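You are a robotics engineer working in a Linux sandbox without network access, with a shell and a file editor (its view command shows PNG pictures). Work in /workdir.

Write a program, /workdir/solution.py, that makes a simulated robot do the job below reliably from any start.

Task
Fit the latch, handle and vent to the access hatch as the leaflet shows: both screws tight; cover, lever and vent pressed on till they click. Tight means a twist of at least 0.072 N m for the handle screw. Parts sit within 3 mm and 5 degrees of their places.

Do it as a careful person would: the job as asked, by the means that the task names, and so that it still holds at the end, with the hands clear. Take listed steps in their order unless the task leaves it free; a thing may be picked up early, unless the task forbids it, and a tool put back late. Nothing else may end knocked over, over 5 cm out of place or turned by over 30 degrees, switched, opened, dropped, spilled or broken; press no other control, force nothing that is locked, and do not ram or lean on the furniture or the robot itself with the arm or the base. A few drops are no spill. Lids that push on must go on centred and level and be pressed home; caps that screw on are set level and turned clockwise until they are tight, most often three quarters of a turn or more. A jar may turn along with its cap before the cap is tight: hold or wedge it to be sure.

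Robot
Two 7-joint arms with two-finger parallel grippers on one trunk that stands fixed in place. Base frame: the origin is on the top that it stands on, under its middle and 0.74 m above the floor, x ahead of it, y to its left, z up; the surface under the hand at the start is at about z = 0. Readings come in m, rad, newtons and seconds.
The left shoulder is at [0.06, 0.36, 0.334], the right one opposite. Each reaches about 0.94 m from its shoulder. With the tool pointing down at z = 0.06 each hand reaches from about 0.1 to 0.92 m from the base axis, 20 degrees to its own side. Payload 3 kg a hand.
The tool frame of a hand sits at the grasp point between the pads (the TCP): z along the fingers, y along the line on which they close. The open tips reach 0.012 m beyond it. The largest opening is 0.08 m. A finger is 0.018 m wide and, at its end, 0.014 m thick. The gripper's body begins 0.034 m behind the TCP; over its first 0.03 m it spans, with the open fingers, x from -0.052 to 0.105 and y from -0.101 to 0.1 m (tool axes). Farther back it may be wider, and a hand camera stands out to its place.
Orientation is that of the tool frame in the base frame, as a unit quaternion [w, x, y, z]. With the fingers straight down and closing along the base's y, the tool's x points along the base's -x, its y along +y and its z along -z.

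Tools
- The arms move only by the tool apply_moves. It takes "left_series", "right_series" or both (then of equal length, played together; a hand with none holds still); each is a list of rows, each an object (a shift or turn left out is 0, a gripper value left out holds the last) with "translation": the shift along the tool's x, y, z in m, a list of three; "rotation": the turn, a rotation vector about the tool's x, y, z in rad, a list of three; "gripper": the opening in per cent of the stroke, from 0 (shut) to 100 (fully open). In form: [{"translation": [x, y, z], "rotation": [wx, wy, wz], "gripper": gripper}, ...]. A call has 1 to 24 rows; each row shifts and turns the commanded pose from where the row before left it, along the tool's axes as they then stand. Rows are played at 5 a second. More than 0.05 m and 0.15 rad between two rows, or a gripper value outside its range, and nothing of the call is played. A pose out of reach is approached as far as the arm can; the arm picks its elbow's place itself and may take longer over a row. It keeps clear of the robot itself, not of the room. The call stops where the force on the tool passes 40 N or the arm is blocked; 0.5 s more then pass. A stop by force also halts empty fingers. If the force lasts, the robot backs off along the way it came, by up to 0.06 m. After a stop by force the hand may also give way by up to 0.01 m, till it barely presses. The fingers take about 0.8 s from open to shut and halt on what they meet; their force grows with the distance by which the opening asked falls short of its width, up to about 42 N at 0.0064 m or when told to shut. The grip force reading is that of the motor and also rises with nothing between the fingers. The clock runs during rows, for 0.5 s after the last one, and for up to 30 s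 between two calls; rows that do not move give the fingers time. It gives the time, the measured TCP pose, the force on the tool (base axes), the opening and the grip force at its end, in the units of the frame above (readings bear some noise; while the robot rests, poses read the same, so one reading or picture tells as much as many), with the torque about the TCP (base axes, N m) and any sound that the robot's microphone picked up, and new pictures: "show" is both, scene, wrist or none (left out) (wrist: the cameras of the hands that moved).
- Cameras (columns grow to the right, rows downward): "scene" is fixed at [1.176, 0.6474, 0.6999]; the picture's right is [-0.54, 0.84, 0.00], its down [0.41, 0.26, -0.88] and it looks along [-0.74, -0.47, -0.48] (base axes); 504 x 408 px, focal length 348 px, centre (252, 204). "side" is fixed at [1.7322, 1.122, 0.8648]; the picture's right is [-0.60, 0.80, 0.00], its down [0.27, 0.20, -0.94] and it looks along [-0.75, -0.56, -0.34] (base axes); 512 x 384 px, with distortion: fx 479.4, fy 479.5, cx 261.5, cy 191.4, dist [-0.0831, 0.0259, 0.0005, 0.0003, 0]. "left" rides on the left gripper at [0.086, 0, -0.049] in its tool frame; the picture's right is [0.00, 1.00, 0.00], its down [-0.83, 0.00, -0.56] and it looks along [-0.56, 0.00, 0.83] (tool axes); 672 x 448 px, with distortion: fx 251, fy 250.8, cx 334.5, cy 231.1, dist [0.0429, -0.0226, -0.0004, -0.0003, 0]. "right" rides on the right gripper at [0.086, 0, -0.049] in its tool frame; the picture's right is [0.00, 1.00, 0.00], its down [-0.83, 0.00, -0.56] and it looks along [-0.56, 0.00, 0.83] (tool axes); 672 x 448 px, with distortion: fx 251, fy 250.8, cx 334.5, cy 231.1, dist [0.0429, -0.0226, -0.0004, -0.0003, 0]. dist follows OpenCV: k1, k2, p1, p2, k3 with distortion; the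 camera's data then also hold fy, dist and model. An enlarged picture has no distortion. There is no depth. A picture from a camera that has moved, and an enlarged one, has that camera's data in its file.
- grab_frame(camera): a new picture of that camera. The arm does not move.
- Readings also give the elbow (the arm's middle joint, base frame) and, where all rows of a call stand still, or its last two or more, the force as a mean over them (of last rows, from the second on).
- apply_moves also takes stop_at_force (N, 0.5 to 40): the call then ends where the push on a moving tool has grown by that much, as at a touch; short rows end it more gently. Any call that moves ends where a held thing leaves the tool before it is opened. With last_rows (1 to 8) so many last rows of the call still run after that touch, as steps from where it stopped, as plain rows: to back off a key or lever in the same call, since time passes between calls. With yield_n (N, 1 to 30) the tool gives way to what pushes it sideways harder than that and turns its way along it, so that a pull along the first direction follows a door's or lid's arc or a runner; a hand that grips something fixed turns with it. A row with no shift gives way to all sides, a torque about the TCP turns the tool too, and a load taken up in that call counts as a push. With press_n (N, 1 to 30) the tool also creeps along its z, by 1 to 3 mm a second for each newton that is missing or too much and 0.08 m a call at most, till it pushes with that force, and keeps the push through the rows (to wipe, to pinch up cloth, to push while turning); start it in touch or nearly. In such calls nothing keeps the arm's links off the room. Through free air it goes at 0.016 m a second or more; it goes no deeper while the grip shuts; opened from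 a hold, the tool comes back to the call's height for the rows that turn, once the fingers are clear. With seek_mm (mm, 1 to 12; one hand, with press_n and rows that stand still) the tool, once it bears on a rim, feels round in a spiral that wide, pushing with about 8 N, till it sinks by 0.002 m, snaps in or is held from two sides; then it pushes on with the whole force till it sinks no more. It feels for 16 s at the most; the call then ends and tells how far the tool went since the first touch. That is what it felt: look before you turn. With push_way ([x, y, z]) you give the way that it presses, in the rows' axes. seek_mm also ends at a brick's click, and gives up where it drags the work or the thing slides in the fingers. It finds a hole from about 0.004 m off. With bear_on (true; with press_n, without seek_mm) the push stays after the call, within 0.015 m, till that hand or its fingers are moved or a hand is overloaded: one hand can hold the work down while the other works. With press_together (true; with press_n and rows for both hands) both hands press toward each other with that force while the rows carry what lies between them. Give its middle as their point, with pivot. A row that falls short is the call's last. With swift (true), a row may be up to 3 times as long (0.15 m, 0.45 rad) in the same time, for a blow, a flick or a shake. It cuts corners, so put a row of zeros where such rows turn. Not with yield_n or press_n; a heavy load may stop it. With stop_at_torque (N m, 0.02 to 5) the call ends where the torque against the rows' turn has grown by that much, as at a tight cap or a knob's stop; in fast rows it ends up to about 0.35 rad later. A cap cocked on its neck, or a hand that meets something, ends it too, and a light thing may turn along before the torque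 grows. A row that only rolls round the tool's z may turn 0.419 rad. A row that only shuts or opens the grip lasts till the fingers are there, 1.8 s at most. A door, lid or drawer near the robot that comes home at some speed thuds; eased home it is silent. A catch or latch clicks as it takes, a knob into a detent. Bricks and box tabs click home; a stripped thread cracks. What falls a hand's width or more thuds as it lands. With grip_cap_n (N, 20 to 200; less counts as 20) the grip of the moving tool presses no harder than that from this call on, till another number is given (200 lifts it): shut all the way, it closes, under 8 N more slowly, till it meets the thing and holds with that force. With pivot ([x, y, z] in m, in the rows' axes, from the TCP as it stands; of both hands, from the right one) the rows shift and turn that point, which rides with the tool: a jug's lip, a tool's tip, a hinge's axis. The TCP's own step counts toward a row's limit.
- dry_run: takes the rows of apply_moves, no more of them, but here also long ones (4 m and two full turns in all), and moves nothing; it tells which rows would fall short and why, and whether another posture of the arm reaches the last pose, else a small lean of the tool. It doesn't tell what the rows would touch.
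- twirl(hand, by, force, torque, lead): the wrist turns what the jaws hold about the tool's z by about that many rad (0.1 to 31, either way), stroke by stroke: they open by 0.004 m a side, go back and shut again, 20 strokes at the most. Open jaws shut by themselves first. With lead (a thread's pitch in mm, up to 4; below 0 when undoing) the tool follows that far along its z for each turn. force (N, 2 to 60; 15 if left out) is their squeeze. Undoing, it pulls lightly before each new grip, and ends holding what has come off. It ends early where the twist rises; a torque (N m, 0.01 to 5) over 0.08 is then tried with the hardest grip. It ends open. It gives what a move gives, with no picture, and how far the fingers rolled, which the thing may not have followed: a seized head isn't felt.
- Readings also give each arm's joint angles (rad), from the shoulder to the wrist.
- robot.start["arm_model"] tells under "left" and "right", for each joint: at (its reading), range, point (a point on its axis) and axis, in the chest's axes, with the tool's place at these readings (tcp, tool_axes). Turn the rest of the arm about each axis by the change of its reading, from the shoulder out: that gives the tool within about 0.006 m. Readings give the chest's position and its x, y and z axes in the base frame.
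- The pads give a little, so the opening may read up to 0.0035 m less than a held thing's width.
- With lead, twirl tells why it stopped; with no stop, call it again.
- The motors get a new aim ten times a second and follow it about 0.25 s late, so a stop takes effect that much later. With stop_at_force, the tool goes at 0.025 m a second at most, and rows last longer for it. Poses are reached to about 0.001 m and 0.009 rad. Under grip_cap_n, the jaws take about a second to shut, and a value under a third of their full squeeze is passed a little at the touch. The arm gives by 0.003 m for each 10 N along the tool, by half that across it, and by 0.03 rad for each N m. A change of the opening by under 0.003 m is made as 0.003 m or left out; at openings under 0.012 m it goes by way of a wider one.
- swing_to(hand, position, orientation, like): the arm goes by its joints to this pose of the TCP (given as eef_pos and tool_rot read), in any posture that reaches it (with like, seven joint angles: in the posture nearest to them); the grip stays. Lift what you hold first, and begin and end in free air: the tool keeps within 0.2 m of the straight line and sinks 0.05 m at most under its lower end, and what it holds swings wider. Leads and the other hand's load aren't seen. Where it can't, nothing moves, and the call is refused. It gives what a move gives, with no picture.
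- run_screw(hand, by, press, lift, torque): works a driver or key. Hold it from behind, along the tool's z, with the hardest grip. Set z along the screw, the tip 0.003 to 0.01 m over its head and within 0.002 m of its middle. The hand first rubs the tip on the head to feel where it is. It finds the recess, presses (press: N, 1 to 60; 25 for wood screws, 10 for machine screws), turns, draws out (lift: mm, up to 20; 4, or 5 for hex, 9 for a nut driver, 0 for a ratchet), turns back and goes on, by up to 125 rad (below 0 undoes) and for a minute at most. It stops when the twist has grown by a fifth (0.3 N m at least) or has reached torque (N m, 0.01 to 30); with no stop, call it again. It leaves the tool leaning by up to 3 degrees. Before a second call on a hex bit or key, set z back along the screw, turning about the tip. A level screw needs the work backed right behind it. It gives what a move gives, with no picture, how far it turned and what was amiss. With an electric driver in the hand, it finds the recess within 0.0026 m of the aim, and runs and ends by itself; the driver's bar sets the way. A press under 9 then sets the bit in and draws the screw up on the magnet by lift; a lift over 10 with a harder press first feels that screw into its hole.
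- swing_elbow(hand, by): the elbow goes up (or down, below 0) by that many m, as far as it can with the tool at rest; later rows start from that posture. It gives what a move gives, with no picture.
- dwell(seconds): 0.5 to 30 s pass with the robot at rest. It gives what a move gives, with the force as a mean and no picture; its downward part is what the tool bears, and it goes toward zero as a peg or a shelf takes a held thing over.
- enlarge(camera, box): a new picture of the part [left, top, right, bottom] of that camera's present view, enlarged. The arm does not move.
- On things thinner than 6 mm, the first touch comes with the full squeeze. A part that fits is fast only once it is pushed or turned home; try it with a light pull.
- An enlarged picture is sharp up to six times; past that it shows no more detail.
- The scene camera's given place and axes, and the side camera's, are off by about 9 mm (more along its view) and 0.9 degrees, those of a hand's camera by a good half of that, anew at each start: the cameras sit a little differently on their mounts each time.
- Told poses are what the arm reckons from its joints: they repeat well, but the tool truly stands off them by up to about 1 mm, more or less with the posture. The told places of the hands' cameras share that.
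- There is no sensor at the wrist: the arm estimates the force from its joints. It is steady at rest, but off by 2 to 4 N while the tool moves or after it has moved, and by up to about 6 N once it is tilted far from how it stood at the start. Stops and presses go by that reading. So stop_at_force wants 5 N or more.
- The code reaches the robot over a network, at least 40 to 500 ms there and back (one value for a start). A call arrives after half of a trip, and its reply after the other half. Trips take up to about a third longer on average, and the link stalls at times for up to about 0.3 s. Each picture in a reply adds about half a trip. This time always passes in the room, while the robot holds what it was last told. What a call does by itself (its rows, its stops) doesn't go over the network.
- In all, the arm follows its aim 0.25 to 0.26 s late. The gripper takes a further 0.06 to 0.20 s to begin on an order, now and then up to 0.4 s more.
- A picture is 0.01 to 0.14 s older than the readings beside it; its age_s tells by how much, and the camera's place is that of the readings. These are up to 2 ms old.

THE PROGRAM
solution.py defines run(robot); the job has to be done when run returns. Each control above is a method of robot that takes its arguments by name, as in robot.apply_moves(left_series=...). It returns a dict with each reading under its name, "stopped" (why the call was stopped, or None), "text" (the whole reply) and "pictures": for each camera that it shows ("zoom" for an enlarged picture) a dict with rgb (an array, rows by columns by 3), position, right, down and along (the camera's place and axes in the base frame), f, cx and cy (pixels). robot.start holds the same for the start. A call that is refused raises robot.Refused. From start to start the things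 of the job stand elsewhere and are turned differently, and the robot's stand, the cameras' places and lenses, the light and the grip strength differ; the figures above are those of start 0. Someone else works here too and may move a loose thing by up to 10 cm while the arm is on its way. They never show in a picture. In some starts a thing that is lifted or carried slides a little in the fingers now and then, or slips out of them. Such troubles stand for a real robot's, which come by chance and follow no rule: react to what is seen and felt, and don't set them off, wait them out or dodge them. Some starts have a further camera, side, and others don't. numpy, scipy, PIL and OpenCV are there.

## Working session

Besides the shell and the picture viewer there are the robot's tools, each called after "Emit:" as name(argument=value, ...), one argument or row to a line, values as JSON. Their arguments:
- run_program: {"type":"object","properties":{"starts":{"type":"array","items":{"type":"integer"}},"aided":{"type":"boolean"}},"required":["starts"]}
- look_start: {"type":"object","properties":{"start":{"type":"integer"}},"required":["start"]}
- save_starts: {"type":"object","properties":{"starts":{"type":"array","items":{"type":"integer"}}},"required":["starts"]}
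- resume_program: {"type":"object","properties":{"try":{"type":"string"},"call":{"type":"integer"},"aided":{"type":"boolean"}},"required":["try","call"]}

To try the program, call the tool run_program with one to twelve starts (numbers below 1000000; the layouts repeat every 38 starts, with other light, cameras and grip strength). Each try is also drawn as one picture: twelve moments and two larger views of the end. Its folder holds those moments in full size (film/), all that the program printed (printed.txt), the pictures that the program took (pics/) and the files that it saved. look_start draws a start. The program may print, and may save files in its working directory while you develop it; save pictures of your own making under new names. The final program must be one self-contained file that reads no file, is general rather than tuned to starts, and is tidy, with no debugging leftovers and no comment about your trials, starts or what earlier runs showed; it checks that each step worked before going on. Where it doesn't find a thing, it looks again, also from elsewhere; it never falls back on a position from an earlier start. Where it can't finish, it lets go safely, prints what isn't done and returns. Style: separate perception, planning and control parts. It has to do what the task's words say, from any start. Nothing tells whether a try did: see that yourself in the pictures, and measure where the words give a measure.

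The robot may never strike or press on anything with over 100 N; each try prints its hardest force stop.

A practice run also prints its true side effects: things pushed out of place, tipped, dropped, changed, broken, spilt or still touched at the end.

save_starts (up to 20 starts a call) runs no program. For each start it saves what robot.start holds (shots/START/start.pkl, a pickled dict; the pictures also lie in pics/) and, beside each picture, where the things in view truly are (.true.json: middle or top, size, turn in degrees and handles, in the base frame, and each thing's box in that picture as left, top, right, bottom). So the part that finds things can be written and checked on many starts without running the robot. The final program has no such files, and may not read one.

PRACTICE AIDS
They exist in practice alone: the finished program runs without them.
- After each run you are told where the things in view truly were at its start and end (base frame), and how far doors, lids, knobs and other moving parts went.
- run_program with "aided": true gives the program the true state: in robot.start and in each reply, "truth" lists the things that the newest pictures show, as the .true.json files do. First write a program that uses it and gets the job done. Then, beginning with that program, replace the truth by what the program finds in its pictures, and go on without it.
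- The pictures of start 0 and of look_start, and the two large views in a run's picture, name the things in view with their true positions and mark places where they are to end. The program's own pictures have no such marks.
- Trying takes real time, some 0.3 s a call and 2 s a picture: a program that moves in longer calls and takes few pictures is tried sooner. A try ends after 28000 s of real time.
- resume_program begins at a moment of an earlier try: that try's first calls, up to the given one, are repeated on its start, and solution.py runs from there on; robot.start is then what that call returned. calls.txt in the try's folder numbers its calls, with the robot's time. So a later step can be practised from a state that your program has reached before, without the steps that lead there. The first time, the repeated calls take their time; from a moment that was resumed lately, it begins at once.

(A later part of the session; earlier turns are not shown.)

Emit:
run_program(
  starts=[400,401,402,403,404,405,406,407,408,409,410,411],
)

```text
start 400: the program ran to its end; ended at 1411 s after 796 calls; force stops 2, the hardest at 45 N; side effects: none; picture: runs/041_start400/film.png
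truly, at the start (base frame, m): access hatch middle [0.522, 0.101, 0.029], turned 101.0 degrees; tubular latch middle [0.604, 0.314, 0.009], turned -15.0 degrees; square spindle middle [0.261, 0.262, 0.04], turned 180.0 degrees; spring cassette middle [0.806, 0.122, 0.005], turned 29.0 degrees; inner rose plate middle [0.699, 0.087, 0.005], turned 74.0 degrees; handle screw middle [0.446, 0.332, 0.003], turned 86.0 degrees; handle screw middle [0.53, 0.288, 0.003], turned 107.0 degrees; rose cover middle [0.73, 0.293, 0.008], turned 89.0 degrees; lever handle middle [0.241, 0.347, 0.01], turned 25.0 degrees; round vent middle [0.702, 0.188, 0.011], turned 72.0 degrees; access hatch leaflet middle [0.525, -0.068, 0.203], turned -179.0 degrees; heating manifold leaflet middle [0.522, -0.281, 0.203], turned 0.0 degrees; electric cross screwdriver middle [0.293, 0.141, 0.159], turned 180.0 degrees
truly, at the end (base frame, m): access hatch middle [0.507, 0.194, 0.029], turned 101.0 degrees; tubular latch middle [0.564, 0.268, 0.031], turned -79.0 degrees; square spindle middle [0.538, 0.262, 0.054], turned -169.0 degrees; spring cassette middle [0.537, 0.262, 0.045], turned 46.0 degrees; inner rose plate middle [0.537, 0.264, 0.056], turned 101.0 degrees; rose cover middle [0.536, 0.263, 0.062], turned 101.0 degrees; lever handle middle [0.486, 0.253, 0.091], turned 101.0 degrees; round vent middle [0.501, 0.13, 0.053], turned 83.0 degrees; access hatch leaflet middle [0.525, -0.068, 0.203], turned -179.0 degrees; electric cross screwdriver middle [0.292, 0.141, 0.159], turned -180.0 degrees; heating manifold leaflet middle [0.522, -0.281, 0.203], turned 0.0 degrees; trim sleeve middle [0.93, 0.12, 0.021], turned 180.0 degrees
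truly, parts that move: way bar (green end pushed in: it drives in; red: o slides from -5 (shut) to 5 (open) mm: 5 at the start, 5 to 5 on the way, 5 at the end; electric cross screwdriver shaft turns from 0 (shut) to 360 (open) degrees: -0 at the start, -4602.1 to -0 on the way, -4602.1 at the end
Trouble while trying to fit the latch: the latch slipped out of the fingers.
Trouble while trying to fit the rose plate: the fingers met something on their way to the rose plate.
Trouble while trying to fit the rose plate: the fingers missed the rose plate.
Trouble while trying to fit the rose plate: the plate slipped out of the fingers.
Trouble while trying to tighten the screws: the second screw is not where it was.
Trouble while trying to tighten the screws: the rose plate is not where it was.
Trouble while trying to fit the lever: the lever slipped out of the fingers.
Done.

start 401: the program ran to its end; ended at 833 s after 459 calls; force stops 0; side effects: none; picture: runs/041_start401/film.png
truly, at the start (base frame, m): access hatch middle [0.483, 0.109, 0.029], turned 177.0 degrees; tubular latch middle [0.513, 0.259, 0.009], turned -90.0 degrees; square spindle middle [0.211, 0.212, 0.04], turned 180.0 degrees; spring cassette middle [0.409, 0.267, 0.005], turned 118.0 degrees; inner rose plate middle [0.714, 0.142, 0.005], turned -23.0 degrees; handle screw middle [0.356, 0.33, 0.003], turned -155.0 degrees; handle screw middle [0.53, 0.315, 0.003], turned 21.0 degrees; rose cover middle [0.7, 0.247, 0.008], turned 173.0 degrees; lever handle middle [0.199, 0.166, 0.01], turned 175.0 degrees; round vent middle [0.797, 0.231, 0.011], turned -61.0 degrees; access hatch leaflet middle [0.478, -0.118, 0.203], turned 179.0 degrees; heating manifold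 leaflet middle [0.472, -0.331, 0.203], turned 0.0 degrees; electric cross screwdriver middle [0.243, 0.091, 0.159], turned 180.0 degrees; trim sleeve middle [0.88, 0.07, 0.021], turned 180.0 degrees
truly, at the end (base frame, m): access hatch middle [0.482, 0.109, 0.029], turned 177.0 degrees; tubular latch middle [0.424, 0.18, 0.031], turned 177.0 degrees; square spindle middle [0.422, 0.153, 0.054], turned -93.0 degrees; spring cassette middle [0.422, 0.154, 0.045], turned 87.0 degrees; inner rose plate middle [0.423, 0.154, 0.056], turned -3.0 degrees; rose cover middle [0.422, 0.154, 0.062], turned 177.0 degrees; lever handle middle [0.42, 0.103, 0.091], turned 178.0 degrees; round vent middle [0.544, 0.088, 0.053], turned -62.0 degrees; access hatch leaflet middle [0.478, -0.118, 0.203], turned 179.0 degrees; electric cross screwdriver middle [0.242, 0.092, 0.159], turned 180.0 degrees; trim sleeve middle [0.88, 0.07, 0.021], turned 180.0 degrees; flow knob middle [0.88, 0.16, 0.013], turned 180.0 degrees; knob insert middle [0.88, 0.24, 0.008], turned 180.0 degrees; heating manifold leaflet middle [0.472, -0.331, 0.203], turned 0.0 degrees; diverter cartridge middle [0.955, 0.051, 0.034], turned 180.0 degrees; retaining nut middle [0.955, 0.125, 0.007], turned 180.0 degrees
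truly, parts that move: way bar (green end pushed in: it drives in; red: o slides from -5 (shut) to 5 (open) mm: 5 at the start, 5 to 5 on the way, 5 at the end; electric cross screwdriver shaft turns from 0 (shut) to 360 (open) degrees: -0 at the start, -4550.1 to -0 on the way, -4550.1 at the end
Done.

start 402: the program ran to its end; ended at 2086 s after 1151 calls; force stops 0; side effects: none; picture: runs/041_start402/film.png
truly, at the start (base frame, m): access hatch middle [0.549, 0.153, 0.029], turned 177.0 degrees; tubular latch middle [0.673, 0.341, 0.009], turned 78.0 degrees; square spindle middle [0.261, 0.262, 0.04], turned 180.0 degrees; spring cassette middle [0.523, 0.325, 0.005], turned 61.0 degrees; inner rose plate middle [0.764, 0.116, 0.005], turned 85.0 degrees; handle screw middle [0.505, 0.285, 0.003], turned 64.0 degrees; rose cover middle [0.445, 0.36, 0.008], turned -155.0 degrees; lever handle middle [0.197, 0.186, 0.01], turned -157.0 degrees; round vent middle [0.777, 0.232, 0.011], turned -8.0 degrees; access hatch leaflet middle [0.528, -0.064, 0.203], turned 180.0 degrees; electric cross screwdriver middle [0.293, 0.141, 0.159], turned 180.0 degrees; heating manifold leaflet middle [0.522, -0.281, 0.203], turned 0.0 degrees
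truly, at the end (base frame, m): access hatch middle [0.549, 0.153, 0.029], turned 177.0 degrees; tubular latch middle [0.491, 0.224, 0.031], turned 177.0 degrees; square spindle middle [0.49, 0.199, 0.054], turned 177.0 degrees; spring cassette middle [0.49, 0.198, 0.045], turned 51.0 degrees; inner rose plate middle [0.49, 0.198, 0.056], turned 177.0 degrees; rose cover middle [0.489, 0.198, 0.062], turned 177.0 degrees; lever handle middle [0.486, 0.147, 0.091], turned 177.0 degrees; round vent middle [0.61, 0.133, 0.053], turned -32.0 degrees; electric cross screwdriver middle [0.29, 0.142, 0.159], turned -180.0 degrees; way bar (green end pushed in: it drives in; red: o middle [0.291, 0.146, 0.108], slid to 0.005 (shut -0.005, open 0.005); electric cross screwdriver shaft middle [0.293, 0.14, 0.055], turned to -4658.6 degrees (shut 0.0, open 360.0); access hatch leaflet middle [0.528, -0.064, 0.203], turned 180.0 degrees
truly, parts that move: way bar (green end pushed in: it drives in; red: o slides from -5 (shut) to 5 (open) mm: 5 at the start, 5 to 5 on the way, 5 at the end; electric cross screwdriver shaft turns from 0 (shut) to 360 (open) degrees: -0 at the start, -4658.6 to -0 on the way, -4658.6 at the end
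Trouble while trying to fit the latch: the latch slipped out of the fingers.
Trouble while trying to fit the latch: the latch is not where it was.
Trouble while trying to fit the first screw: the hand can't get at the first screw.
Trouble while trying to fit the first screw: the hand can't get at the first screw.
Trouble while trying to fit the first screw: the hand can't get at the first screw.
Trouble while trying to fit the first screw: the hand can't get at the first screw.
Trouble while trying to fit the first screw: the hand can't get at the first screw.
Trouble while trying to fit the first screw: the hand can't get at the first screw.
Trouble while trying to fit the first screw: the hand can't get at the first screw.
Trouble while trying to fit the first screw: the hand can't get at the first screw.
Trouble while trying to fit the first screw: the hand can't get at the first screw.
Trouble while trying to fit the first screw: the hand can't get at the first screw.
Trouble while trying to fit the first screw: the hand can't get at the first screw.
Trouble while trying to fit the first screw: the hand can't get at the first screw.
Trouble while trying to fit the first screw: the hand can't get at the first screw.
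Trouble while trying to fit the lever: the hand can't get at the lever.
Done.

start 403: the program ran to its end; ended at 1263 s after 636 calls; force stops 0; side effects: none; picture: runs/041_start403/film.png
truly, at the start (base frame, m): access hatch middle [0.506, 0.084, 0.029], turned 10.0 degrees; tubular latch middle [0.628, 0.258, 0.009], turned -86.0 degrees; square spindle middle [0.261, 0.212, 0.04], turned 180.0 degrees; spring cassette middle [0.664, 0.327, 0.005], turned 166.0 degrees; inner rose plate middle [0.72, 0.076, 0.005], turned 135.0 degrees; handle screw middle [0.546, 0.222, 0.003], turned 61.0 degrees; handle screw middle [0.405, 0.249, 0.003], turned -172.0 degrees; rose cover middle [0.47, 0.276, 0.008], turned 29.0 degrees; lever handle middle [0.253, 0.285, 0.018], turned -109.0 degrees; round vent middle [0.769, 0.19, 0.011], turned -126.0 degrees; access hatch leaflet middle [0.528, -0.114, 0.203], turned 180.0 degrees; electric cross screwdriver middle [0.293, 0.091, 0.159], turned 180.0 degrees; way bar (green end pushed in: it drives in; red: o middle [0.293, 0.096, 0.108], slid to 0.005 (shut -0.005, open 0.005); electric cross screwdriver shaft middle [0.293, 0.09, 0.055], turned to -0.0 degrees (shut 0.0, open 360.0); heating manifold leaflet middle [0.522, -0.331, 0.203], turned 0.0 degrees
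truly, at the end (base frame, m): access hatch middle [0.536, 0.152, 0.029], turned 38.0 degrees; tubular latch middle [0.627, 0.135, 0.031], turned 37.0 degrees; square spindle middle [0.611, 0.155, 0.054], turned 128.0 degrees; spring cassette middle [0.611, 0.156, 0.045], turned 154.0 degrees; inner rose plate middle [0.61, 0.155, 0.056], turned 38.0 degrees; rose cover middle [0.611, 0.156, 0.062], turned 38.0 degrees; lever handle middle [0.579, 0.197, 0.091], turned 38.0 degrees; round vent middle [0.476, 0.127, 0.053], turned -131.0 degrees; electric cross screwdriver middle [0.294, 0.088, 0.159], turned 180.0 degrees; access hatch leaflet middle [0.528, -0.114, 0.203], turned 180.0 degrees; heating manifold leaflet middle [0.522, -0.331, 0.203], turned 0.0 degrees
truly, parts that move: way bar (green end pushed in: it drives in; red: o slides from -5 (shut) to 5 (open) mm: 5 at the start, 5 to 5 on the way, 5 at the end; electric cross screwdriver shaft turns from 0 (shut) to 360 (open) degrees: -0 at the start, -4664.9 to -0 on the way, -4664.9 at the end
Trouble while trying to fit the latch: the fingers missed the second screw.
Done.

start 404: the program ran to its end; ended at 937 s after 544 calls; force stops 0; side effects: none; picture: runs/041_start404/film.png
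truly, at the start (base frame, m): access hatch middle [0.544, 0.105, 0.029], turned -178.0 degrees; tubular latch middle [0.535, 0.266, 0.009], turned -94.0 degrees; square spindle middle [0.261, 0.212, 0.04], turned 180.0 degrees; spring cassette middle [0.614, 0.326, 0.005], turned -43.0 degrees; inner rose plate middle [0.799, 0.207, 0.005], turned 98.0 degrees; handle screw middle [0.362, 0.17, 0.003], turned -138.0 degrees; rose cover middle [0.739, 0.307, 0.008], turned -49.0 degrees; lever handle middle [0.365, 0.27, 0.01], turned 172.0 degrees; round vent middle [0.771, 0.008, 0.011], turned 56.0 degrees; access hatch leaflet middle [0.528, -0.114, 0.203], turned 180.0 degrees; electric cross screwdriver middle [0.293, 0.091, 0.159], turned 180.0 degrees; heating manifold leaflet middle [0.522, -0.331, 0.203], turned 0.0 degrees
truly, at the end (base frame, m): access hatch middle [0.528, 0.105, 0.029], turned -178.0 degrees; tubular latch middle [0.463, 0.171, 0.031], turned -178.0 degrees; square spindle middle [0.464, 0.145, 0.054], turned -177.0 degrees; spring cassette middle [0.464, 0.145, 0.045], turned -68.0 degrees; inner rose plate middle [0.465, 0.145, 0.056], turned 2.0 degrees; rose cover middle [0.464, 0.146, 0.062], turned -88.0 degrees; lever handle middle [0.468, 0.095, 0.091], turned -176.0 degrees; round vent middle [0.59, 0.09, 0.053], turned 14.0 degrees; access hatch leaflet middle [0.528, -0.114, 0.203], turned 180.0 degrees; electric cross screwdriver middle [0.291, 0.091, 0.159], turned -180.0 degrees; trim sleeve middle [0.93, 0.07, 0.021], turned 180.0 degrees; flow knob middle [0.93, 0.16, 0.013], turned 180.0 degrees; knob insert middle [0.93, 0.24, 0.008], turned 180.0 degrees; heating manifold leaflet middle [0.522, -0.331, 0.203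], turned 0.0 degrees; diverter cartridge middle [1.005, 0.051, 0.034], turned 180.0 degrees; retaining nut middle [1.005, 0.125, 0.007], turned 180.0 degrees
truly, parts that move: way bar (green end pushed in: it drives in; red: o slides from -5 (shut) to 5 (open) mm: 5 at the start, 5 to 5 on the way, 5 at the end; electric cross screwdriver shaft turns from 0 (shut) to 360 (open) degrees: -0 at the start, -4589.4 to -0 on the way, -4589.4 at the end
Trouble while trying to fit the first screw: the fingers missed the first screw.
Done.

start 405: the program ran to its end; ended at 1979 s after 1022 calls; force stops 0; side effects: none; picture: runs/041_start405/film.png
truly, at the start (base frame, m): access hatch middle [0.528, 0.11, 0.029], turned -180.0 degrees; tubular latch middle [0.511, 0.276, 0.009], turned -178.0 degrees; square spindle middle [0.261, 0.212, 0.04], turned 180.0 degrees; spring cassette middle [0.59, 0.317, 0.005], turned -68.0 degrees; inner rose plate middle [0.754, 0.109, 0.005], turned -26.0 degrees; handle screw middle [0.31, 0.159, 0.003], turned 99.0 degrees; handle screw middle [0.257, 0.157, 0.003], turned 162.0 degrees; rose cover middle [0.702, 0.269, 0.008], turned 1.0 degrees; lever handle middle [0.351, 0.302, 0.024], turned -90.0 degrees; round vent middle [0.817, 0.281, 0.011], turned 43.0 degrees; access hatch leaflet middle [0.528, -0.114, 0.203], turned 180.0 degrees; electric cross screwdriver middle [0.293, 0.091, 0.159], turned 180.0 degrees; way bar (green end pushed in: it drives in; red: o middle [0.293, 0.096, 0.108], slid to 0.005 (shut -0.005, open 0.005); electric cross screwdriver shaft middle [0.293, 0.09, 0.055], turned to -0.0 degrees (shut 0.0, open 360.0); heating manifold leaflet middle [0.522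, -0.331, 0.203], turned 0.0 degrees; trim sleeve middle [0.93, 0.07, 0.021], turned -180.0 degrees
truly, at the end (base frame, m): access hatch middle [0.528, 0.111, 0.029], turned 180.0 degrees; tubular latch middle [0.466, 0.182, 0.031], turned -180.0 degrees; square spindle middle [0.465, 0.155, 0.054], turned 0.0 degrees; spring cassette middle [0.466, 0.155, 0.045], turned -120.0 degrees; inner rose plate middle [0.467, 0.154, 0.056], turned 0.0 degrees; rose cover middle [0.466, 0.154, 0.062], turned 0.0 degrees; lever handle middle [0.465, 0.103, 0.091], turned 179.0 degrees; round vent middle [0.59, 0.094, 0.053], turned 43.0 degrees; access hatch leaflet middle [0.528, -0.114, 0.203], turned 180.0 degrees; electric cross screwdriver middle [0.292, 0.091, 0.159], turned -180.0 degrees; trim sleeve middle [0.93, 0.07, 0.021], turned -180.0 degrees; flow knob middle [0.93, 0.16, 0.013], turned 180.0 degrees; knob insert middle [0.93, 0.24, 0.008], turned -180.0 degrees; heating manifold leaflet middle [0.522, -0.331, 0.203], turned 0.0 degrees; diverter cartridge middle [1.005, 0.051, 0.034], turned -180.0 degrees; retaining nut middle [1.005, 0.125, 0.007], turned -180.0 degrees
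truly, parts that move: way bar (green end pushed in: it drives in; red: o slides from -5 (shut) to 5 (open) mm: 5 at the start, 5 to 5 on the way, 5 at the end; electric cross screwdriver shaft turns from 0 (shut) to 360 (open) degrees: -0 at the start, -4677.7 to -0 on the way, -4677.7 at the end
Trouble while trying to fit the second screw: the hand can't get at the second screw.
Trouble while trying to fit the second screw: the hand can't get at the second screw.
Trouble while trying to fit the second screw: the hand can't get at the second screw.
Trouble while trying to fit the second screw: the hand can't get at the second screw.
Done.

start 406: the program ran to its end; ended at 1009 s after 628 calls; force stops 0; side effects: none; picture: runs/041_start406/film.png
truly, at the start (base frame, m): access hatch middle [0.549, 0.111, 0.029], turned -179.0 degrees; tubular latch middle [0.474, 0.32, 0.009], turned -146.0 degrees; square spindle middle [0.261, 0.212, 0.04], turned 180.0 degrees; spring cassette middle [0.816, 0.333, 0.005], turned -106.0 degrees; inner rose plate middle [0.736, 0.166, 0.005], turned 89.0 degrees; handle screw middle [0.577, 0.299, 0.003], turned 67.0 degrees; handle screw middle [0.375, 0.125, 0.003], turned 91.0 degrees; rose cover middle [0.653, 0.276, 0.008], turned 172.0 degrees; lever handle middle [0.283, 0.252, 0.012], turned -95.0 degrees; round vent middle [0.779, 0.261, 0.011], turned -169.0 degrees; access hatch leaflet middle [0.528, -0.114, 0.203], turned 180.0 degrees; electric cross screwdriver middle [0.293, 0.091, 0.159], turned 180.0 degrees; heating manifold leaflet middle [0.522, -0.331, 0.203], turned 0.0 degrees; way bar (green end pushed in: it drives in; red: o middle [0.293, 0.096, 0.108], slid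 to 0.005 (shut -0.005, open 0.005); electric cross screwdriver shaft middle [0.293, 0.09, 0.055], turned to -0.0 degrees (shut 0.0, open 360.0)
truly, at the end (base frame, m): access hatch middle [0.591, 0.11, 0.029], turned -179.0 degrees; tubular latch middle [0.529, 0.178, 0.031], turned -179.0 degrees; square spindle middle [0.529, 0.151, 0.054], turned -173.0 degrees; spring cassette middle [0.529, 0.151, 0.045], turned -118.0 degrees; inner rose plate middle [0.528, 0.151, 0.056], turned -179.0 degrees; rose cover middle [0.529, 0.151, 0.062], turned -179.0 degrees; lever handle middle [0.529, 0.1, 0.091], turned -179.0 degrees; round vent middle [0.654, 0.093, 0.053], turned 177.0 degrees; access hatch leaflet middle [0.528, -0.114, 0.203], turned 180.0 degrees; trim sleeve middle [0.93, 0.07, 0.021], turned 180.0 degrees; flow knob middle [0.93, 0.16, 0.013], turned 180.0 degrees; knob insert middle [0.93, 0.24, 0.008], turned 180.0 degrees; electric cross screwdriver middle [0.29, 0.091, 0.159], turned -180.0 degrees; diverter cartridge middle [1.005, 0.051, 0.034], turned 180.0 degrees; retaining nut middle [1.005, 0.125, 0.007], turned 180.0 degrees; heating manifold leaflet middle [0.522, -0.331, 0.203], turned 0.0 degrees
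truly, parts that move: way bar (green end pushed in: it drives in; red: o slides from -5 (shut) to 5 (open) mm: 5 at the start, 5 to 5 on the way, 5 at the end; electric cross screwdriver shaft turns from 0 (shut) to 360 (open) degrees: -0 at the start, -4653.1 to -0 on the way, -4653.1 at the end
Trouble while trying to fit the lever: the fingers met something on their way to the lever.
Trouble while trying to fit the lever: the fingers met something on their way to the lever.
Done.

start 407: the program ran to its end; ended at 868 s after 452 calls; force stops 1, the hardest at 40 N; side effects: none; picture: runs/041_start407/film.png
truly, at the start (base frame, m): access hatch middle [0.549, 0.124, 0.029], turned 180.0 degrees; tubular latch middle [0.595, 0.292, 0.009], turned 137.0 degrees; square spindle middle [0.261, 0.212, 0.04], turned 180.0 degrees; spring cassette middle [0.833, 0.213, 0.005], turned -80.0 degrees; inner rose plate middle [0.783, 0.024, 0.005], turned -171.0 degrees; handle screw middle [0.427, 0.275, 0.003], turned -165.0 degrees; handle screw middle [0.23, 0.267, 0.003], turned 173.0 degrees; rose cover middle [0.744, 0.185, 0.008], turned -51.0 degrees; lever handle middle [0.346, 0.233, 0.015], turned 0.0 degrees; round vent middle [0.771, 0.294, 0.011], turned -84.0 degrees; access hatch leaflet middle [0.519, -0.114, 0.203], turned 179.0 degrees; heating manifold leaflet middle [0.522, -0.331, 0.203], turned 0.0 degrees; electric cross screwdriver middle [0.293, 0.091, 0.159], turned 180.0 degrees; way bar (green end pushed in: it drives in; red: o middle [0.293, 0.096, 0.108], slid to 0.005 (shut -0.005, open 0.005); electric cross screwdriver shaft middle [0.293, 0.09, 0.055], turned to -0.0 degrees (shut 0.0, open 360.0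); trim sleeve middle [0.93, 0.07, 0.021], turned 180.0 degrees
truly, at the end (base frame, m): access hatch middle [0.548, 0.124, 0.029], turned 180.0 degrees; tubular latch middle [0.487, 0.194, 0.031], turned 180.0 degrees; square spindle middle [0.487, 0.168, 0.054], turned 179.0 degrees; spring cassette middle [0.487, 0.168, 0.045], turned -144.0 degrees; inner rose plate middle [0.487, 0.168, 0.056], turned 180.0 degrees; rose cover middle [0.487, 0.167, 0.062], turned -90.0 degrees; lever handle middle [0.487, 0.116, 0.091], turned -180.0 degrees; round vent middle [0.61, 0.107, 0.053], turned -100.0 degrees; access hatch leaflet middle [0.519, -0.114, 0.203], turned 179.0 degrees; electric cross screwdriver middle [0.291, 0.09, 0.159], turned 180.0 degrees; trim sleeve middle [0.93, 0.07, 0.021], turned 180.0 degrees; flow knob middle [0.93, 0.16, 0.013], turned 180.0 degrees; knob insert middle [0.93, 0.24, 0.008], turned 180.0 degrees; diverter cartridge middle [1.005, 0.051, 0.034], turned 180.0 degrees; retaining nut middle [1.005, 0.125, 0.007], turned 180.0 degrees; heating manifold leaflet middle [0.522, -0.331, 0.203], turned 0.0 degrees
truly, parts that move: way bar (green end pushed in: it drives in; red: o slides from -5 (shut) to 5 (open) mm: 5 at the start, 5 to 5 on the way, 5 at the end; electric cross screwdriver shaft turns from 0 (shut) to 360 (open) degrees: -0 at the start, -4676.7 to -0 on the way, -4676.7 at the end
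Trouble while trying to fit the latch: the latch is 1.0 mm beside its seat, 2.6 mm out of it and 1 degrees askew.
Done.

start 408: the program ran to its end; ended at 804 s after 495 calls; force stops 0; side effects: none; picture: runs/041_start408/film.png
truly, at the start (base frame, m): access hatch middle [0.553, 0.118, 0.029], turned 177.0 degrees; tubular latch middle [0.562, 0.275, 0.009], turned -90.0 degrees; square spindle middle [0.261, 0.212, 0.04], turned 180.0 degrees; spring cassette middle [0.448, 0.258, 0.005], turned 103.0 degrees; inner rose plate middle [0.773, 0.133, 0.005], turned 25.0 degrees; handle screw middle [0.436, 0.302, 0.003], turned 174.0 degrees; handle screw middle [0.381, 0.088, 0.003], turned -68.0 degrees; rose cover middle [0.654, 0.281, 0.008], turned 174.0 degrees; lever handle middle [0.21, 0.296, 0.011], turned 135.0 degrees; round vent middle [0.772, 0.296, 0.011], turned 11.0 degrees; access hatch leaflet middle [0.528, -0.114, 0.203], turned 180.0 degrees; heating manifold leaflet middle [0.522, -0.331, 0.203], turned 0.0 degrees; electric cross screwdriver middle [0.293, 0.091, 0.159], turned 180.0 degrees
truly, at the end (base frame, m): access hatch middle [0.594, 0.117, 0.029], turned 177.0 degrees; tubular latch middle [0.537, 0.189, 0.031], turned 177.0 degrees; square spindle middle [0.536, 0.163, 0.054], turned -93.0 degrees; spring cassette middle [0.536, 0.163, 0.045], turned 86.0 degrees; inner rose plate middle [0.535, 0.162, 0.056], turned -3.0 degrees; rose cover middle [0.535, 0.163, 0.062], turned 177.0 degrees; lever handle middle [0.532, 0.112, 0.091], turned 177.0 degrees; round vent middle [0.656, 0.097, 0.053], turned -8.0 degrees; access hatch leaflet middle [0.528, -0.114, 0.203], turned 180.0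 degrees; trim sleeve middle [0.93, 0.07, 0.021], turned -180.0 degrees; flow knob middle [0.93, 0.16, 0.013], turned 180.0 degrees; knob insert middle [0.93, 0.24, 0.008], turned -180.0 degrees; electric cross screwdriver middle [0.291, 0.092, 0.159], turned 180.0 degrees; diverter cartridge middle [1.005, 0.051, 0.034], turned -180.0 degrees; retaining nut middle [1.005, 0.125, 0.007], turned -180.0 degrees; heating manifold leaflet middle [0.522, -0.331, 0.203], turned 0.0 degrees
truly, parts that move: way bar (green end pushed in: it drives in; red: o slides from -5 (shut) to 5 (open) mm: 5 at the start, 5 to 5 on the way, 5 at the end; electric cross screwdriver shaft turns from 0 (shut) to 360 (open) degrees: -0 at the start, -4617 to -0 on the way, -4617 at the end
Trouble while trying to fit the second screw: the second screw does not sit in the fingers as it should.
Done.

start 409: the program ran to its end; ended at 779 s after 470 calls; force stops 0; side effects: none; picture: runs/041_start409/film.png
truly, at the start (base frame, m): access hatch middle [0.528, 0.11, 0.029], turned 180.0 degrees; tubular latch middle [0.472, 0.315, 0.009], turned 103.0 degrees; square spindle middle [0.261, 0.212, 0.04], turned 180.0 degrees; spring cassette middle [0.698, 0.283, 0.005], turned -22.0 degrees; inner rose plate middle [0.703, 0.212, 0.005], turned 118.0 degrees; handle screw middle [0.638, 0.339, 0.003], turned 64.0 degrees; handle screw middle [0.45, 0.228, 0.003], turned 3.0 degrees; rose cover middle [0.769, 0.299, 0.008], turned -81.0 degrees; lever handle middle [0.345, 0.321, 0.001], turned 161.0 degrees; round vent middle [0.809, 0.113, 0.011], turned 72.0 degrees; access hatch leaflet middle [0.528, -0.114, 0.203], turned 180.0 degrees; electric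 cross screwdriver middle [0.293, 0.091, 0.159], turned 180.0 degrees; way bar (green end pushed in: it drives in; red: o middle [0.293, 0.096, 0.108], slid to 0.005 (shut -0.005, open 0.005); heating manifold leaflet middle [0.522, -0.331, 0.203], turned 0.0 degrees; electric cross screwdriver shaft middle [0.293, 0.09, 0.055], turned to -0.0 degrees (shut 0.0, open 360.0); trim sleeve middle [0.93, 0.07, 0.021], turned 180.0 degrees
truly, at the end (base frame, m): access hatch middle [0.528, 0.111, 0.029], turned 180.0 degrees; tubular latch middle [0.466, 0.182, 0.031], turned 180.0 degrees; square spindle middle [0.466, 0.154, 0.054], turned 179.0 degrees; spring cassette middle [0.467, 0.154, 0.045], turned -65.0 degrees; inner rose plate middle [0.467, 0.153, 0.056], turned 180.0 degrees; rose cover middle [0.466, 0.153, 0.062], turned -90.0 degrees; lever handle middle [0.464, 0.102, 0.091], turned 178.0 degrees; round vent middle [0.59, 0.093, 0.053], turned 57.0 degrees; access hatch leaflet middle [0.528, -0.114, 0.203], turned 180.0 degrees; electric cross screwdriver middle [0.293, 0.091, 0.159], turned -180.0 degrees; trim sleeve middle [0.93, 0.07, 0.021], turned 180.0 degrees; flow knob middle [0.93, 0.16, 0.013], turned 180.0 degrees; knob insert middle [0.93, 0.24, 0.008], turned 180.0 degrees; heating manifold leaflet middle [0.522, -0.331, 0.203], turned 0.0 degrees; diverter cartridge middle [1.005, 0.051, 0.034], turned 180.0 degrees; retaining nut middle [1.005, 0.125, 0.007], turned 180.0 degrees
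truly, parts that move: way bar (green end pushed in: it drives in; red: o slides from -5 (shut) to 5 (open) mm: 5 at the start, 5 to 5 on the way, 5 at the end; electric cross screwdriver shaft turns from 0 (shut) to 360 (open) degrees: -0 at the start, -4679.4 to -0 on the way, -4679.4 at the end
Trouble while trying to fit the spindle: the fingers met something on their way to the spindle.
Done.

start 410: the program ran to its end; ended at 1109 s after 536 calls; force stops 0; side effects: none; picture: runs/041_start410/film.png
truly, at the start (base frame, m): access hatch middle [0.508, 0.081, 0.029], turned 176.0 degrees; tubular latch middle [0.538, 0.291, 0.009], turned 12.0 degrees; square spindle middle [0.261, 0.212, 0.04], turned 180.0 degrees; spring cassette middle [0.808, 0.17, 0.005], turned -13.0 degrees; inner rose plate middle [0.753, 0.065, 0.005], turned 39.0 degrees; handle screw middle [0.446, 0.289, 0.003], turned 176.0 degrees; rose cover middle [0.724, 0.2, 0.008], turned -66.0 degrees; lever handle middle [0.319, 0.293, 0.021], turned 149.0 degrees; round vent middle [0.755, 0.308, 0.011], turned -44.0 degrees; access hatch leaflet middle [0.528, -0.117, 0.203], turned 179.0 degrees; electric cross screwdriver middle [0.293, 0.091, 0.159], turned 180.0 degrees; heating manifold leaflet middle [0.522, -0.331, 0.203], turned 0.0 degrees
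truly, at the end (base frame, m): access hatch middle [0.508, 0.081, 0.029], turned 176.0 degrees; tubular latch middle [0.452, 0.154, 0.031], turned 176.0 degrees; square spindle middle [0.45, 0.128, 0.054], turned 88.0 degrees; spring cassette middle [0.45, 0.129, 0.045], turned -59.0 degrees; inner rose plate middle [0.45, 0.128, 0.056], turned -4.0 degrees; rose cover middle [0.449, 0.128, 0.062], turned -95.0 degrees; lever handle middle [0.445, 0.077, 0.091], turned 175.0 degrees; round vent middle [0.568, 0.059, 0.053], turned -34.0 degrees; access hatch leaflet middle [0.528, -0.117, 0.203], turned 179.0 degrees; electric cross screwdriver middle [0.292, 0.089, 0.159], turned -179.0 degrees; trim sleeve middle [0.93, 0.07, 0.021], turned 180.0 degrees; flow knob middle [0.93, 0.16, 0.013], turned 180.0 degrees; heating manifold leaflet middle [0.522, -0.331, 0.203], turned 0.0 degrees; knob insert middle [0.93, 0.24, 0.008], turned 180.0 degrees
truly, parts that move: way bar (green end pushed in: it drives in; red: o slides from -5 (shut) to 5 (open) mm: 5 at the start, 5 to 5 on the way, 5 at the end; electric cross screwdriver shaft turns from 0 (shut) to 360 (open) degrees: -0 at the start, -4605.4 to -0 on the way, -4605.4 at the end
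Trouble while trying to fit the latch: the fingers met something on their way to the latch.
Trouble while trying to fit the spindle: the spindle slipped out of the fingers.
Trouble while trying to fit the rose cover: the cover slipped out of the fingers.
Done.

start 411: the program ran to its end; ended at 1253 s after 682 calls; force stops 0; side effects: none; picture: runs/041_start411/film.png
truly, at the start (base frame, m): access hatch middle [0.528, 0.11, 0.029], turned -180.0 degrees; tubular latch middle [0.507, 0.278, 0.009], turned 24.0 degrees; square spindle middle [0.261, 0.212, 0.04], turned 180.0 degrees; spring cassette middle [0.652, 0.258, 0.005], turned -139.0 degrees; inner rose plate middle [0.824, 0.147, 0.005], turned 87.0 degrees; handle screw middle [0.393, 0.253, 0.003], turned 165.0 degrees; handle screw middle [0.574, 0.32, 0.003], turned 26.0 degrees; rose cover middle [0.716, 0.124, 0.008], turned -51.0 degrees; lever handle middle [0.271, 0.146, 0.01], turned 11.0 degrees; round vent middle [0.726, 0.25, 0.011], turned -124.0 degrees; electric cross screwdriver middle [0.293, 0.091, 0.159], turned 180.0 degrees; way bar (green end pushed in: it drives in; red: o middle [0.293, 0.096, 0.108], slid to 0.005 (shut -0.005, open 0.005); access hatch leaflet middle [0.528, -0.114, 0.203], turned 180.0 degrees; electric cross screwdriver shaft middle [0.293, 0.09, 0.055], turned to -0.0 degrees (shut 0.0, open 360.0); heating manifold leaflet middle [0.522, -0.331, 0.203], turned 0.0 degrees
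truly, at the end (base frame, m): access hatch middle [0.518, 0.125, 0.029], turned -179.0 degrees; tubular latch middle [0.456, 0.192, 0.031], turned -179.0 degrees; square spindle middle [0.456, 0.167, 0.054], turned -179.0 degrees; spring cassette middle [0.456, 0.166, 0.045], turned -120.0 degrees; inner rose plate middle [0.456, 0.166, 0.056], turned 0.0 degrees; rose cover middle [0.456, 0.166, 0.062], turned -90.0 degrees; lever handle middle [0.456, 0.115, 0.091], turned -179.0 degrees; round vent middle [0.581, 0.108, 0.053], turned -151.0 degrees; electric cross screwdriver middle [0.29, 0.089, 0.159], turned -180.0 degrees; way bar (green end pushed in: it drives in; red: o middle [0.291, 0.094, 0.109], slid to 0.005 (shut -0.005, open 0.005); electric cross screwdriver shaft middle [0.293, 0.09, 0.055], turned to -4612.7 degrees (shut 0.0, open 360.0); access hatch leaflet middle [0.528, -0.114, 0.203], turned 180.0 degrees
truly, parts that move: way bar (green end pushed in: it drives in; red: o slides from -5 (shut) to 5 (open) mm: 5 at the start, 5 to 5 on the way, 5 at the end; electric cross screwdriver shaft turns from 0 (shut) to 360 (open) degrees: -0 at the start, -4612.7 to -0 on the way, -4612.7 at the end
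Trouble while trying to fit the lever: the hand can't get at the lever.
Trouble while trying to fit the lever: the lever is 2.6 mm beside its seat, -0.7 mm out of it and 3 degrees askew.
Trouble while trying to fit the lever: the rose cover is not where it was.
Done.
```

```bash
cd /workdir; cat src/b_parts.py
```

```text
class Kind:
    """A sort of part: its shape, its symmetries, where it can be pinched and how it can lie.

    A pinch is a point, the line along which the fingers close, the width there, and how far
    the tips have to reach past the point for a safe hold (below zero they may stay short of it).
    A round part is the same after any turn about its z axis.
    """

    def __init__(self, name, shape, pinches=(), turns=1, is_round=False, ups=(EZ,), others=()):
        self.name, self.shape, self.is_round = name, shape.finish(), is_round
        self.pinches = [(np.array(point) * MM, unit(axis), width * MM, past * MM)
                        for point, axis, width, past in pinches]
        self.turns, turns = turns, 24 if is_round else turns
        self.symmetries = [other @ turn(EZ, 2 * math.pi * i / turns) for other in (np.eye(4), *others)
                           for i in range(turns)]
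        self.corners = shape.corners()
        self.middle = (self.corners.min(0) + self.corners.max(0)) / 2
        self.radius = np.linalg.norm(self.corners - self.middle, axis=1).max()
        self.ups = [unit(up) for up in ups]

    def lying(self, up, x, y, yaw, level=0.0):
        """The pose in which the part rests on a level top with that side up and its middle over x, y."""
        rotation = rotations(EZ, yaw) @ axes_from(up, EY if abs(up[1]) < 0.9 else EZ).T
        middle = rotation @ self.middle
        return frame((x - middle[0], y - middle[1], level - (self.corners @ up).min()), rotation)


HATCH_TOP = 55 * MM
SPINDLE_AXIS = shift(-62 * MM, 38 * MM)
VENT_AXIS = shift(62 * MM, -22 * MM)
SCREW_PITCH = 19.5 * MM
SCREW_TOP = 4 * MM * EZ
# The walls around the hatch's holes by which it can be dragged: where, along which yaw, and the opening to do it with.
HATCH_WALLS = (((0.1037, -0.022, 0.05), 90 * DEG, 50.5 * MM), ((0.062, -0.0733, 0.05), 0.0, 69.5 * MM),
               ((-0.062, 0.0725, 0.058), 0.0, 55 * MM), ((-0.0995, 0.038, 0.058), 90 * DEG, 61 * MM))


def hatch_shape():
    shape = Shape(3).box((-125, 125), (-95, 95), (15, 55))
    shape.square((-62, 38, 55), (53.4, 53.4)).ring((-62, 38, 52.5), 25.2).ring((62, -22, 55), 45)
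    shape.ring((-81.5, 38, 52.5), 5.6).ring((-42.5, 38, 52.5), 5.6).square((-62, 95, 33), (21.6, 20), EY)
    for xs in ((-109, -43), (43, 109)):
        shape.box(xs, (-104, -95), (15, 57), drawn=False)
    return shape.box((-123, 123), (-93, 93), (0, 15), drawn=False)


def latch_shape():
    shape = Shape(1.5).box((-10, 10), (-19, 57.3), (0, 18.4)).box((-28, 28), (57.3, 60.3), (0, 18.4), 0.3)
    shape.box((-7, 7), (58.3, 71), (2.7, 15.7), 2.3)
    return shape.square((0, 0, 18.4), (9.6, 9.6)).square((0, 0, 0), (9.6, 9.6), -EZ)


def plate_shape():
    shape = Shape(1.5).box((-26, 26), (-26, 26), (0, 9.8))
    for z, up in ((9.8, 1), (0, -1)):
        shape.ring((0, 0, z), 13.2, up).ring((-19.5, 0, z), 6, up).ring((19.5, 0, z), 6, up)
    return shape


def vent_shape():
    shape = Shape(2).cylinder(57.9, (12.4, 21.1)).cylinder(44, (1.7, 12.4)).cylinder(41, (0, 2), drawn=False)
    for index, diameter in enumerate((40.1, 33.9, 28.1, 21.9, 16.1, 9.9)):
        shape.ring((0, 0, 20.57), diameter, dark=-(-1) ** index)
    return shape.ring((0, 0, 21.1), 45.9).ring((0, 0, 20.35), 5.1, dark=-1)


def cover_shape():
    return Shape(1.5).box((-29.5, 29.5), (-29.5, 29.5), (0, 14.8), 0.4).ring((0, 0, 14.8), 15)


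def cassette_shape():
    return Shape(1.2).cylinder(24, (0, 9.5)).ring((0, 0, 9.5), 15).ring((0, 0, 0), 15, -1)


def screw_shape():
    shape = Shape(0.8).cylinder(9, (0, 1.5), rims=(-1,)).cylinder(9, (0.5, 3.9), radius=1.3, rims=(1,))
    shape.ring((0, 0, 4), 7.1, dark=0).ring((0, 0, 4), 5.8, dark=0)
    return shape.cylinder(4.8, (-22.1, 0), radius=0.9, rims=(-1,))


def lever_shape():
    shape = Shape(2).cylinder(20, (1.2, 42.8)).cylinder(16, (0, 44.8), drawn=False)
    shape.ring((0, 0, 44.8), 16, dark=0).ring((0, 0, 0), 18, -1, 0).square((0, 0, 0), (8.8, 8.8), -EZ)
    shape.box((0, 111.6), (-8.9, 8.9), (30.2, 43.3), 3.2)
    for side in (1, -1):
        shape.square((59.6, 0, 36.75 + 6.55 * side), (99.2, 13), side * EZ, 0, 0.3)
        shape.square((59.6, 8.9 * side, 36.75), (99.2, 8.3), side * EY, 0, 0.3)
    return shape


def driver_shape():
    """Its origin is the tip of the bit."""
    shape = Shape(3).box((-20.9, 20.9), (-20.9, 20.9), (112.5, 220.7), 6.2).cylinder(28.6, (94.5, 113), rims=(-1,))
    for side in (1, -1):
        shape.square((20.9 * side, 0, 158.5), (25.8, 64), side * EX)
    shape.cylinder(6.7, (0, 87), rims=()).cylinder(18, (86, 95), drawn=False)
    return shape.box((-3, 3), (-21, 31), (99, 110), drawn=False)


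HATCH = Kind("hatch", hatch_shape())
LATCH = Kind("latch", latch_shape(), [((0, 43, 9.2), EX, 20, -4.5), ((0, 25, 9.2), EZ, 18.4, -4.5),
                                      ((0, 26, 9.2), EX, 20, -4.5), *(((x, 58.8, 9.2), EY, 3, 2) for x in (-21, 21))],
             ups=(EZ, -EZ, (0.972, -0.236, 0), (-0.972, -0.236, 0)))
SPINDLE = Kind("spindle", Shape(1.5).box((-3.9, 3.9), (-3.9, 3.9), (-36, 36), 0.8),
               [((0, 0, 27), EY, 8, 1.5), ((0, 0, 0), EY, 8, 1)], turns=4, ups=(EX,), others=[turn(EX, math.pi)])
CASSETTE = Kind("cassette", cassette_shape(), [((0, 0, 4.75), EY, 24, -0.5), ((0, 0, 4.75), EZ, 9.5, 0)],
                is_round=True, ups=(EZ, EX), others=[shift(z=9.5 * MM) @ turn(EX, math.pi)])
PLATE = Kind("plate", plate_shape(), [((0, 0, 4.9), EY, 52, -1.5), ((0, 0, 4.9), EX, 52, -1.5)], turns=2,
             ups=(EZ, -EZ, EX, EY))
SCREW = Kind("screw", screw_shape(), [((0, 0, 1.7), EY, 9, 2.5), ((0, 0, -9.1), (-0.116, 0, 0.993), 26.6, 2)],
             is_round=True, ups=((0.993, 0, 0.116), EX))
COVER = Kind("cover", cover_shape(), [((0, 0, 7.4), EY, 59, -3.5)], turns=4, ups=(EZ, -EZ, EX))
LEVER = Kind("lever", lever_shape(), [((0, 0, 10), EX, 20, 2), ((0, 0, 18), EY, 20, 2)]
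             + [((x, 0, 36.75), *across) for x in (38, 23, 56, 76) for across in ((EY, 18, -1.5), (EZ, 13.1, -3))]
             + [((0, 0, 22.4), EZ, 44.8, 0)],
             ups=(EY, -EY, -EZ))
VENT = Kind("vent", vent_shape(), [((0, 0, 16.3), EY, 58, -0.5)], is_round=True, ups=(EZ, -EZ))
DRIVER = Kind("driver", driver_shape(), [((0, 0, 192), EY, 41.8, 9)])

# Where each part goes, in the leaflet's order: its place in the hatch's frame, how far short of
# that place the fingers let go of it, and the straight way by which it gets that far.
Seat = collections.namedtuple("Seat", "name kind home short way")
SEATS = [Seat(name, kind, home, np.array(short) * MM, np.array(way) * MM) for name, kind, home, short, way in (
    ("latch", LATCH, shift(-62 * MM, 37.7 * MM, 23.5 * MM), (0, 27, 0), (0, -58, 0)),
    ("spindle", SPINDLE, SPINDLE_AXIS @ shift(z=54 * MM), (0, 0, 0), (0, 0, -42)),
    ("cassette", CASSETTE, SPINDLE_AXIS @ shift(z=42 * MM), (0, 0, 9.3), (0, 0, -43)),
    ("rose plate", PLATE, SPINDLE_AXIS @ shift(z=52.5 * MM), (0, 0, 0), (0, 0, -42)),
    ("first screw", SCREW, SPINDLE_AXIS @ shift(-SCREW_PITCH, 0, 62.3 * MM), (0, 0, 9.5), (0, 0, -20)),
    ("second screw", SCREW, SPINDLE_AXIS @ shift(SCREW_PITCH, 0, 62.3 * MM), (0, 0, 9.5), (0, 0, -20)),
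    ("rose cover", COVER, SPINDLE_AXIS @ shift(z=55 * MM), (0, 0, 1), (0, 0, -39)),
    ("lever", LEVER, SPINDLE_AXIS @ flat(0, 0, 70 * MM, -90 * DEG), (0, 0, 5), (0, 0, -20)),
    ("vent", VENT, VENT_AXIS @ shift(z=43 * MM), (0, 0, 2), (0, 0, -15)))]


def holders_shape():
    """The blocks that hold driver, spindle and lever. The origin is on the bench under the driver."""
    shape = Shape(2.5).box((-52.7, 52.7), (-35, 35), (0, 70)).ring((0, 0, 70), 11)
    shape.box((-45, 71), (101.3, 141.3), (0, 20)).ring((-32, 121.3, 20), 12.5)
    shape.ring((10, 121.3, 20), 6.5).ring((52, 121.3, 20), 6.5)
    shape.box((-25, 94), (188.2, 217.8), (0, 12), 2.5).box((82.3, 94), (188.2, 217.8), (9, 42), 2.5)
    return shape.box((-14.4, -6.6), (199, 206.8), (12, 28), 0.5).finish()


def leaflet_shape():
    """The leaflet on its stand, seen from the same origin as the holders."""
    shape = Shape().box((18, 452), (-330, -100), (58, 74), drawn=False)
    for xs in ((24, 62), (406, 444)):
        shape.box(xs, (-330, -115), (0, 60), drawn=False)
    return shape.box((21, 449), (-373, -43), (195, 211), drawn=False, rotation=rotations(EX, -54 * DEG))


def surroundings_shape():
    """The bench, and with room to spare what stands beside the work."""
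    shape = Shape().box((-900, 1500), (-900, 900), (-100, 0), drawn=False)
    shape.box((10, 462), (-560, -285), (0, 350), drawn=False)
    return shape.box((575, 1100), (-900, -80), (0, 900), drawn=False).box((600, 1100), (-80, 270), (0, 60), drawn=False)


def landmarks_shape():
    """What shows the bench from afar: the holders, the driver in its holder and the leaflet."""
    shape, page = holders_shape(), Shape(12).box((26, 446), (-353, -47), (196, 200), rotation=rotations(EX, -54 * DEG))
    shape.edges = np.vstack([shape.edges, DRIVER.shape.edges, page.edges])
    shape.solids += DRIVER.shape.solids + page.solids
    return shape


PLATE_IN_RECESS = plate_shape().square((0, 0, 2.5), (53.2, 53.2), dark=0).finish()
SCREW_HOLE = Shape(0.8).ring((0, 0, 0), 6).cylinder(5, (-3, -2), drawn=False).finish()
HOLDERS = holders_shape()
LANDMARKS = landmarks_shape()
LEAFLET = leaflet_shape()
SURROUNDINGS = surroundings_shape()
DRIVER_IN_HOLDER = shift(z=6 * MM)
SPINDLE_IN_HOLDER = shift(-32 * MM, 121.3 * MM, 40 * MM)


def hand_shape(opening):
    """The gripper in the tool frame. The first four solids are the pads."""
    shape, half = Shape(), opening / MM / 2
    for x, zs, ys in ((6, (-6, 12), (0, 14)), (9, (-6, 9), (0, 14)),
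                      (10, (-14, -6), (3, 20)), (10.5, (-34, -14), (8, 26))):
        for side in (-1, 1):
            shape.box((-x, x), sorted(side * (half + y) for y in ys), zs, drawn=False)
    for xs, y, zs in (((-22, 22), 103, (-64, -34)), ((-32, 32), 104, (-104, -56)), ((-53, -28), 18, (-84, -43)),
                      ((28, 72), 8, (-104, -68)), ((-46, 46), 100, (-152, -104))):
        shape.box(xs, (-y, y), zs, drawn=False)
    shape.box((73, 98), (-18, 18), (-80, -52), drawn=False, rotation=rotations(EY, -34 * DEG))
    return shape.cylinder(96, (-200, -152), drawn=False)
```

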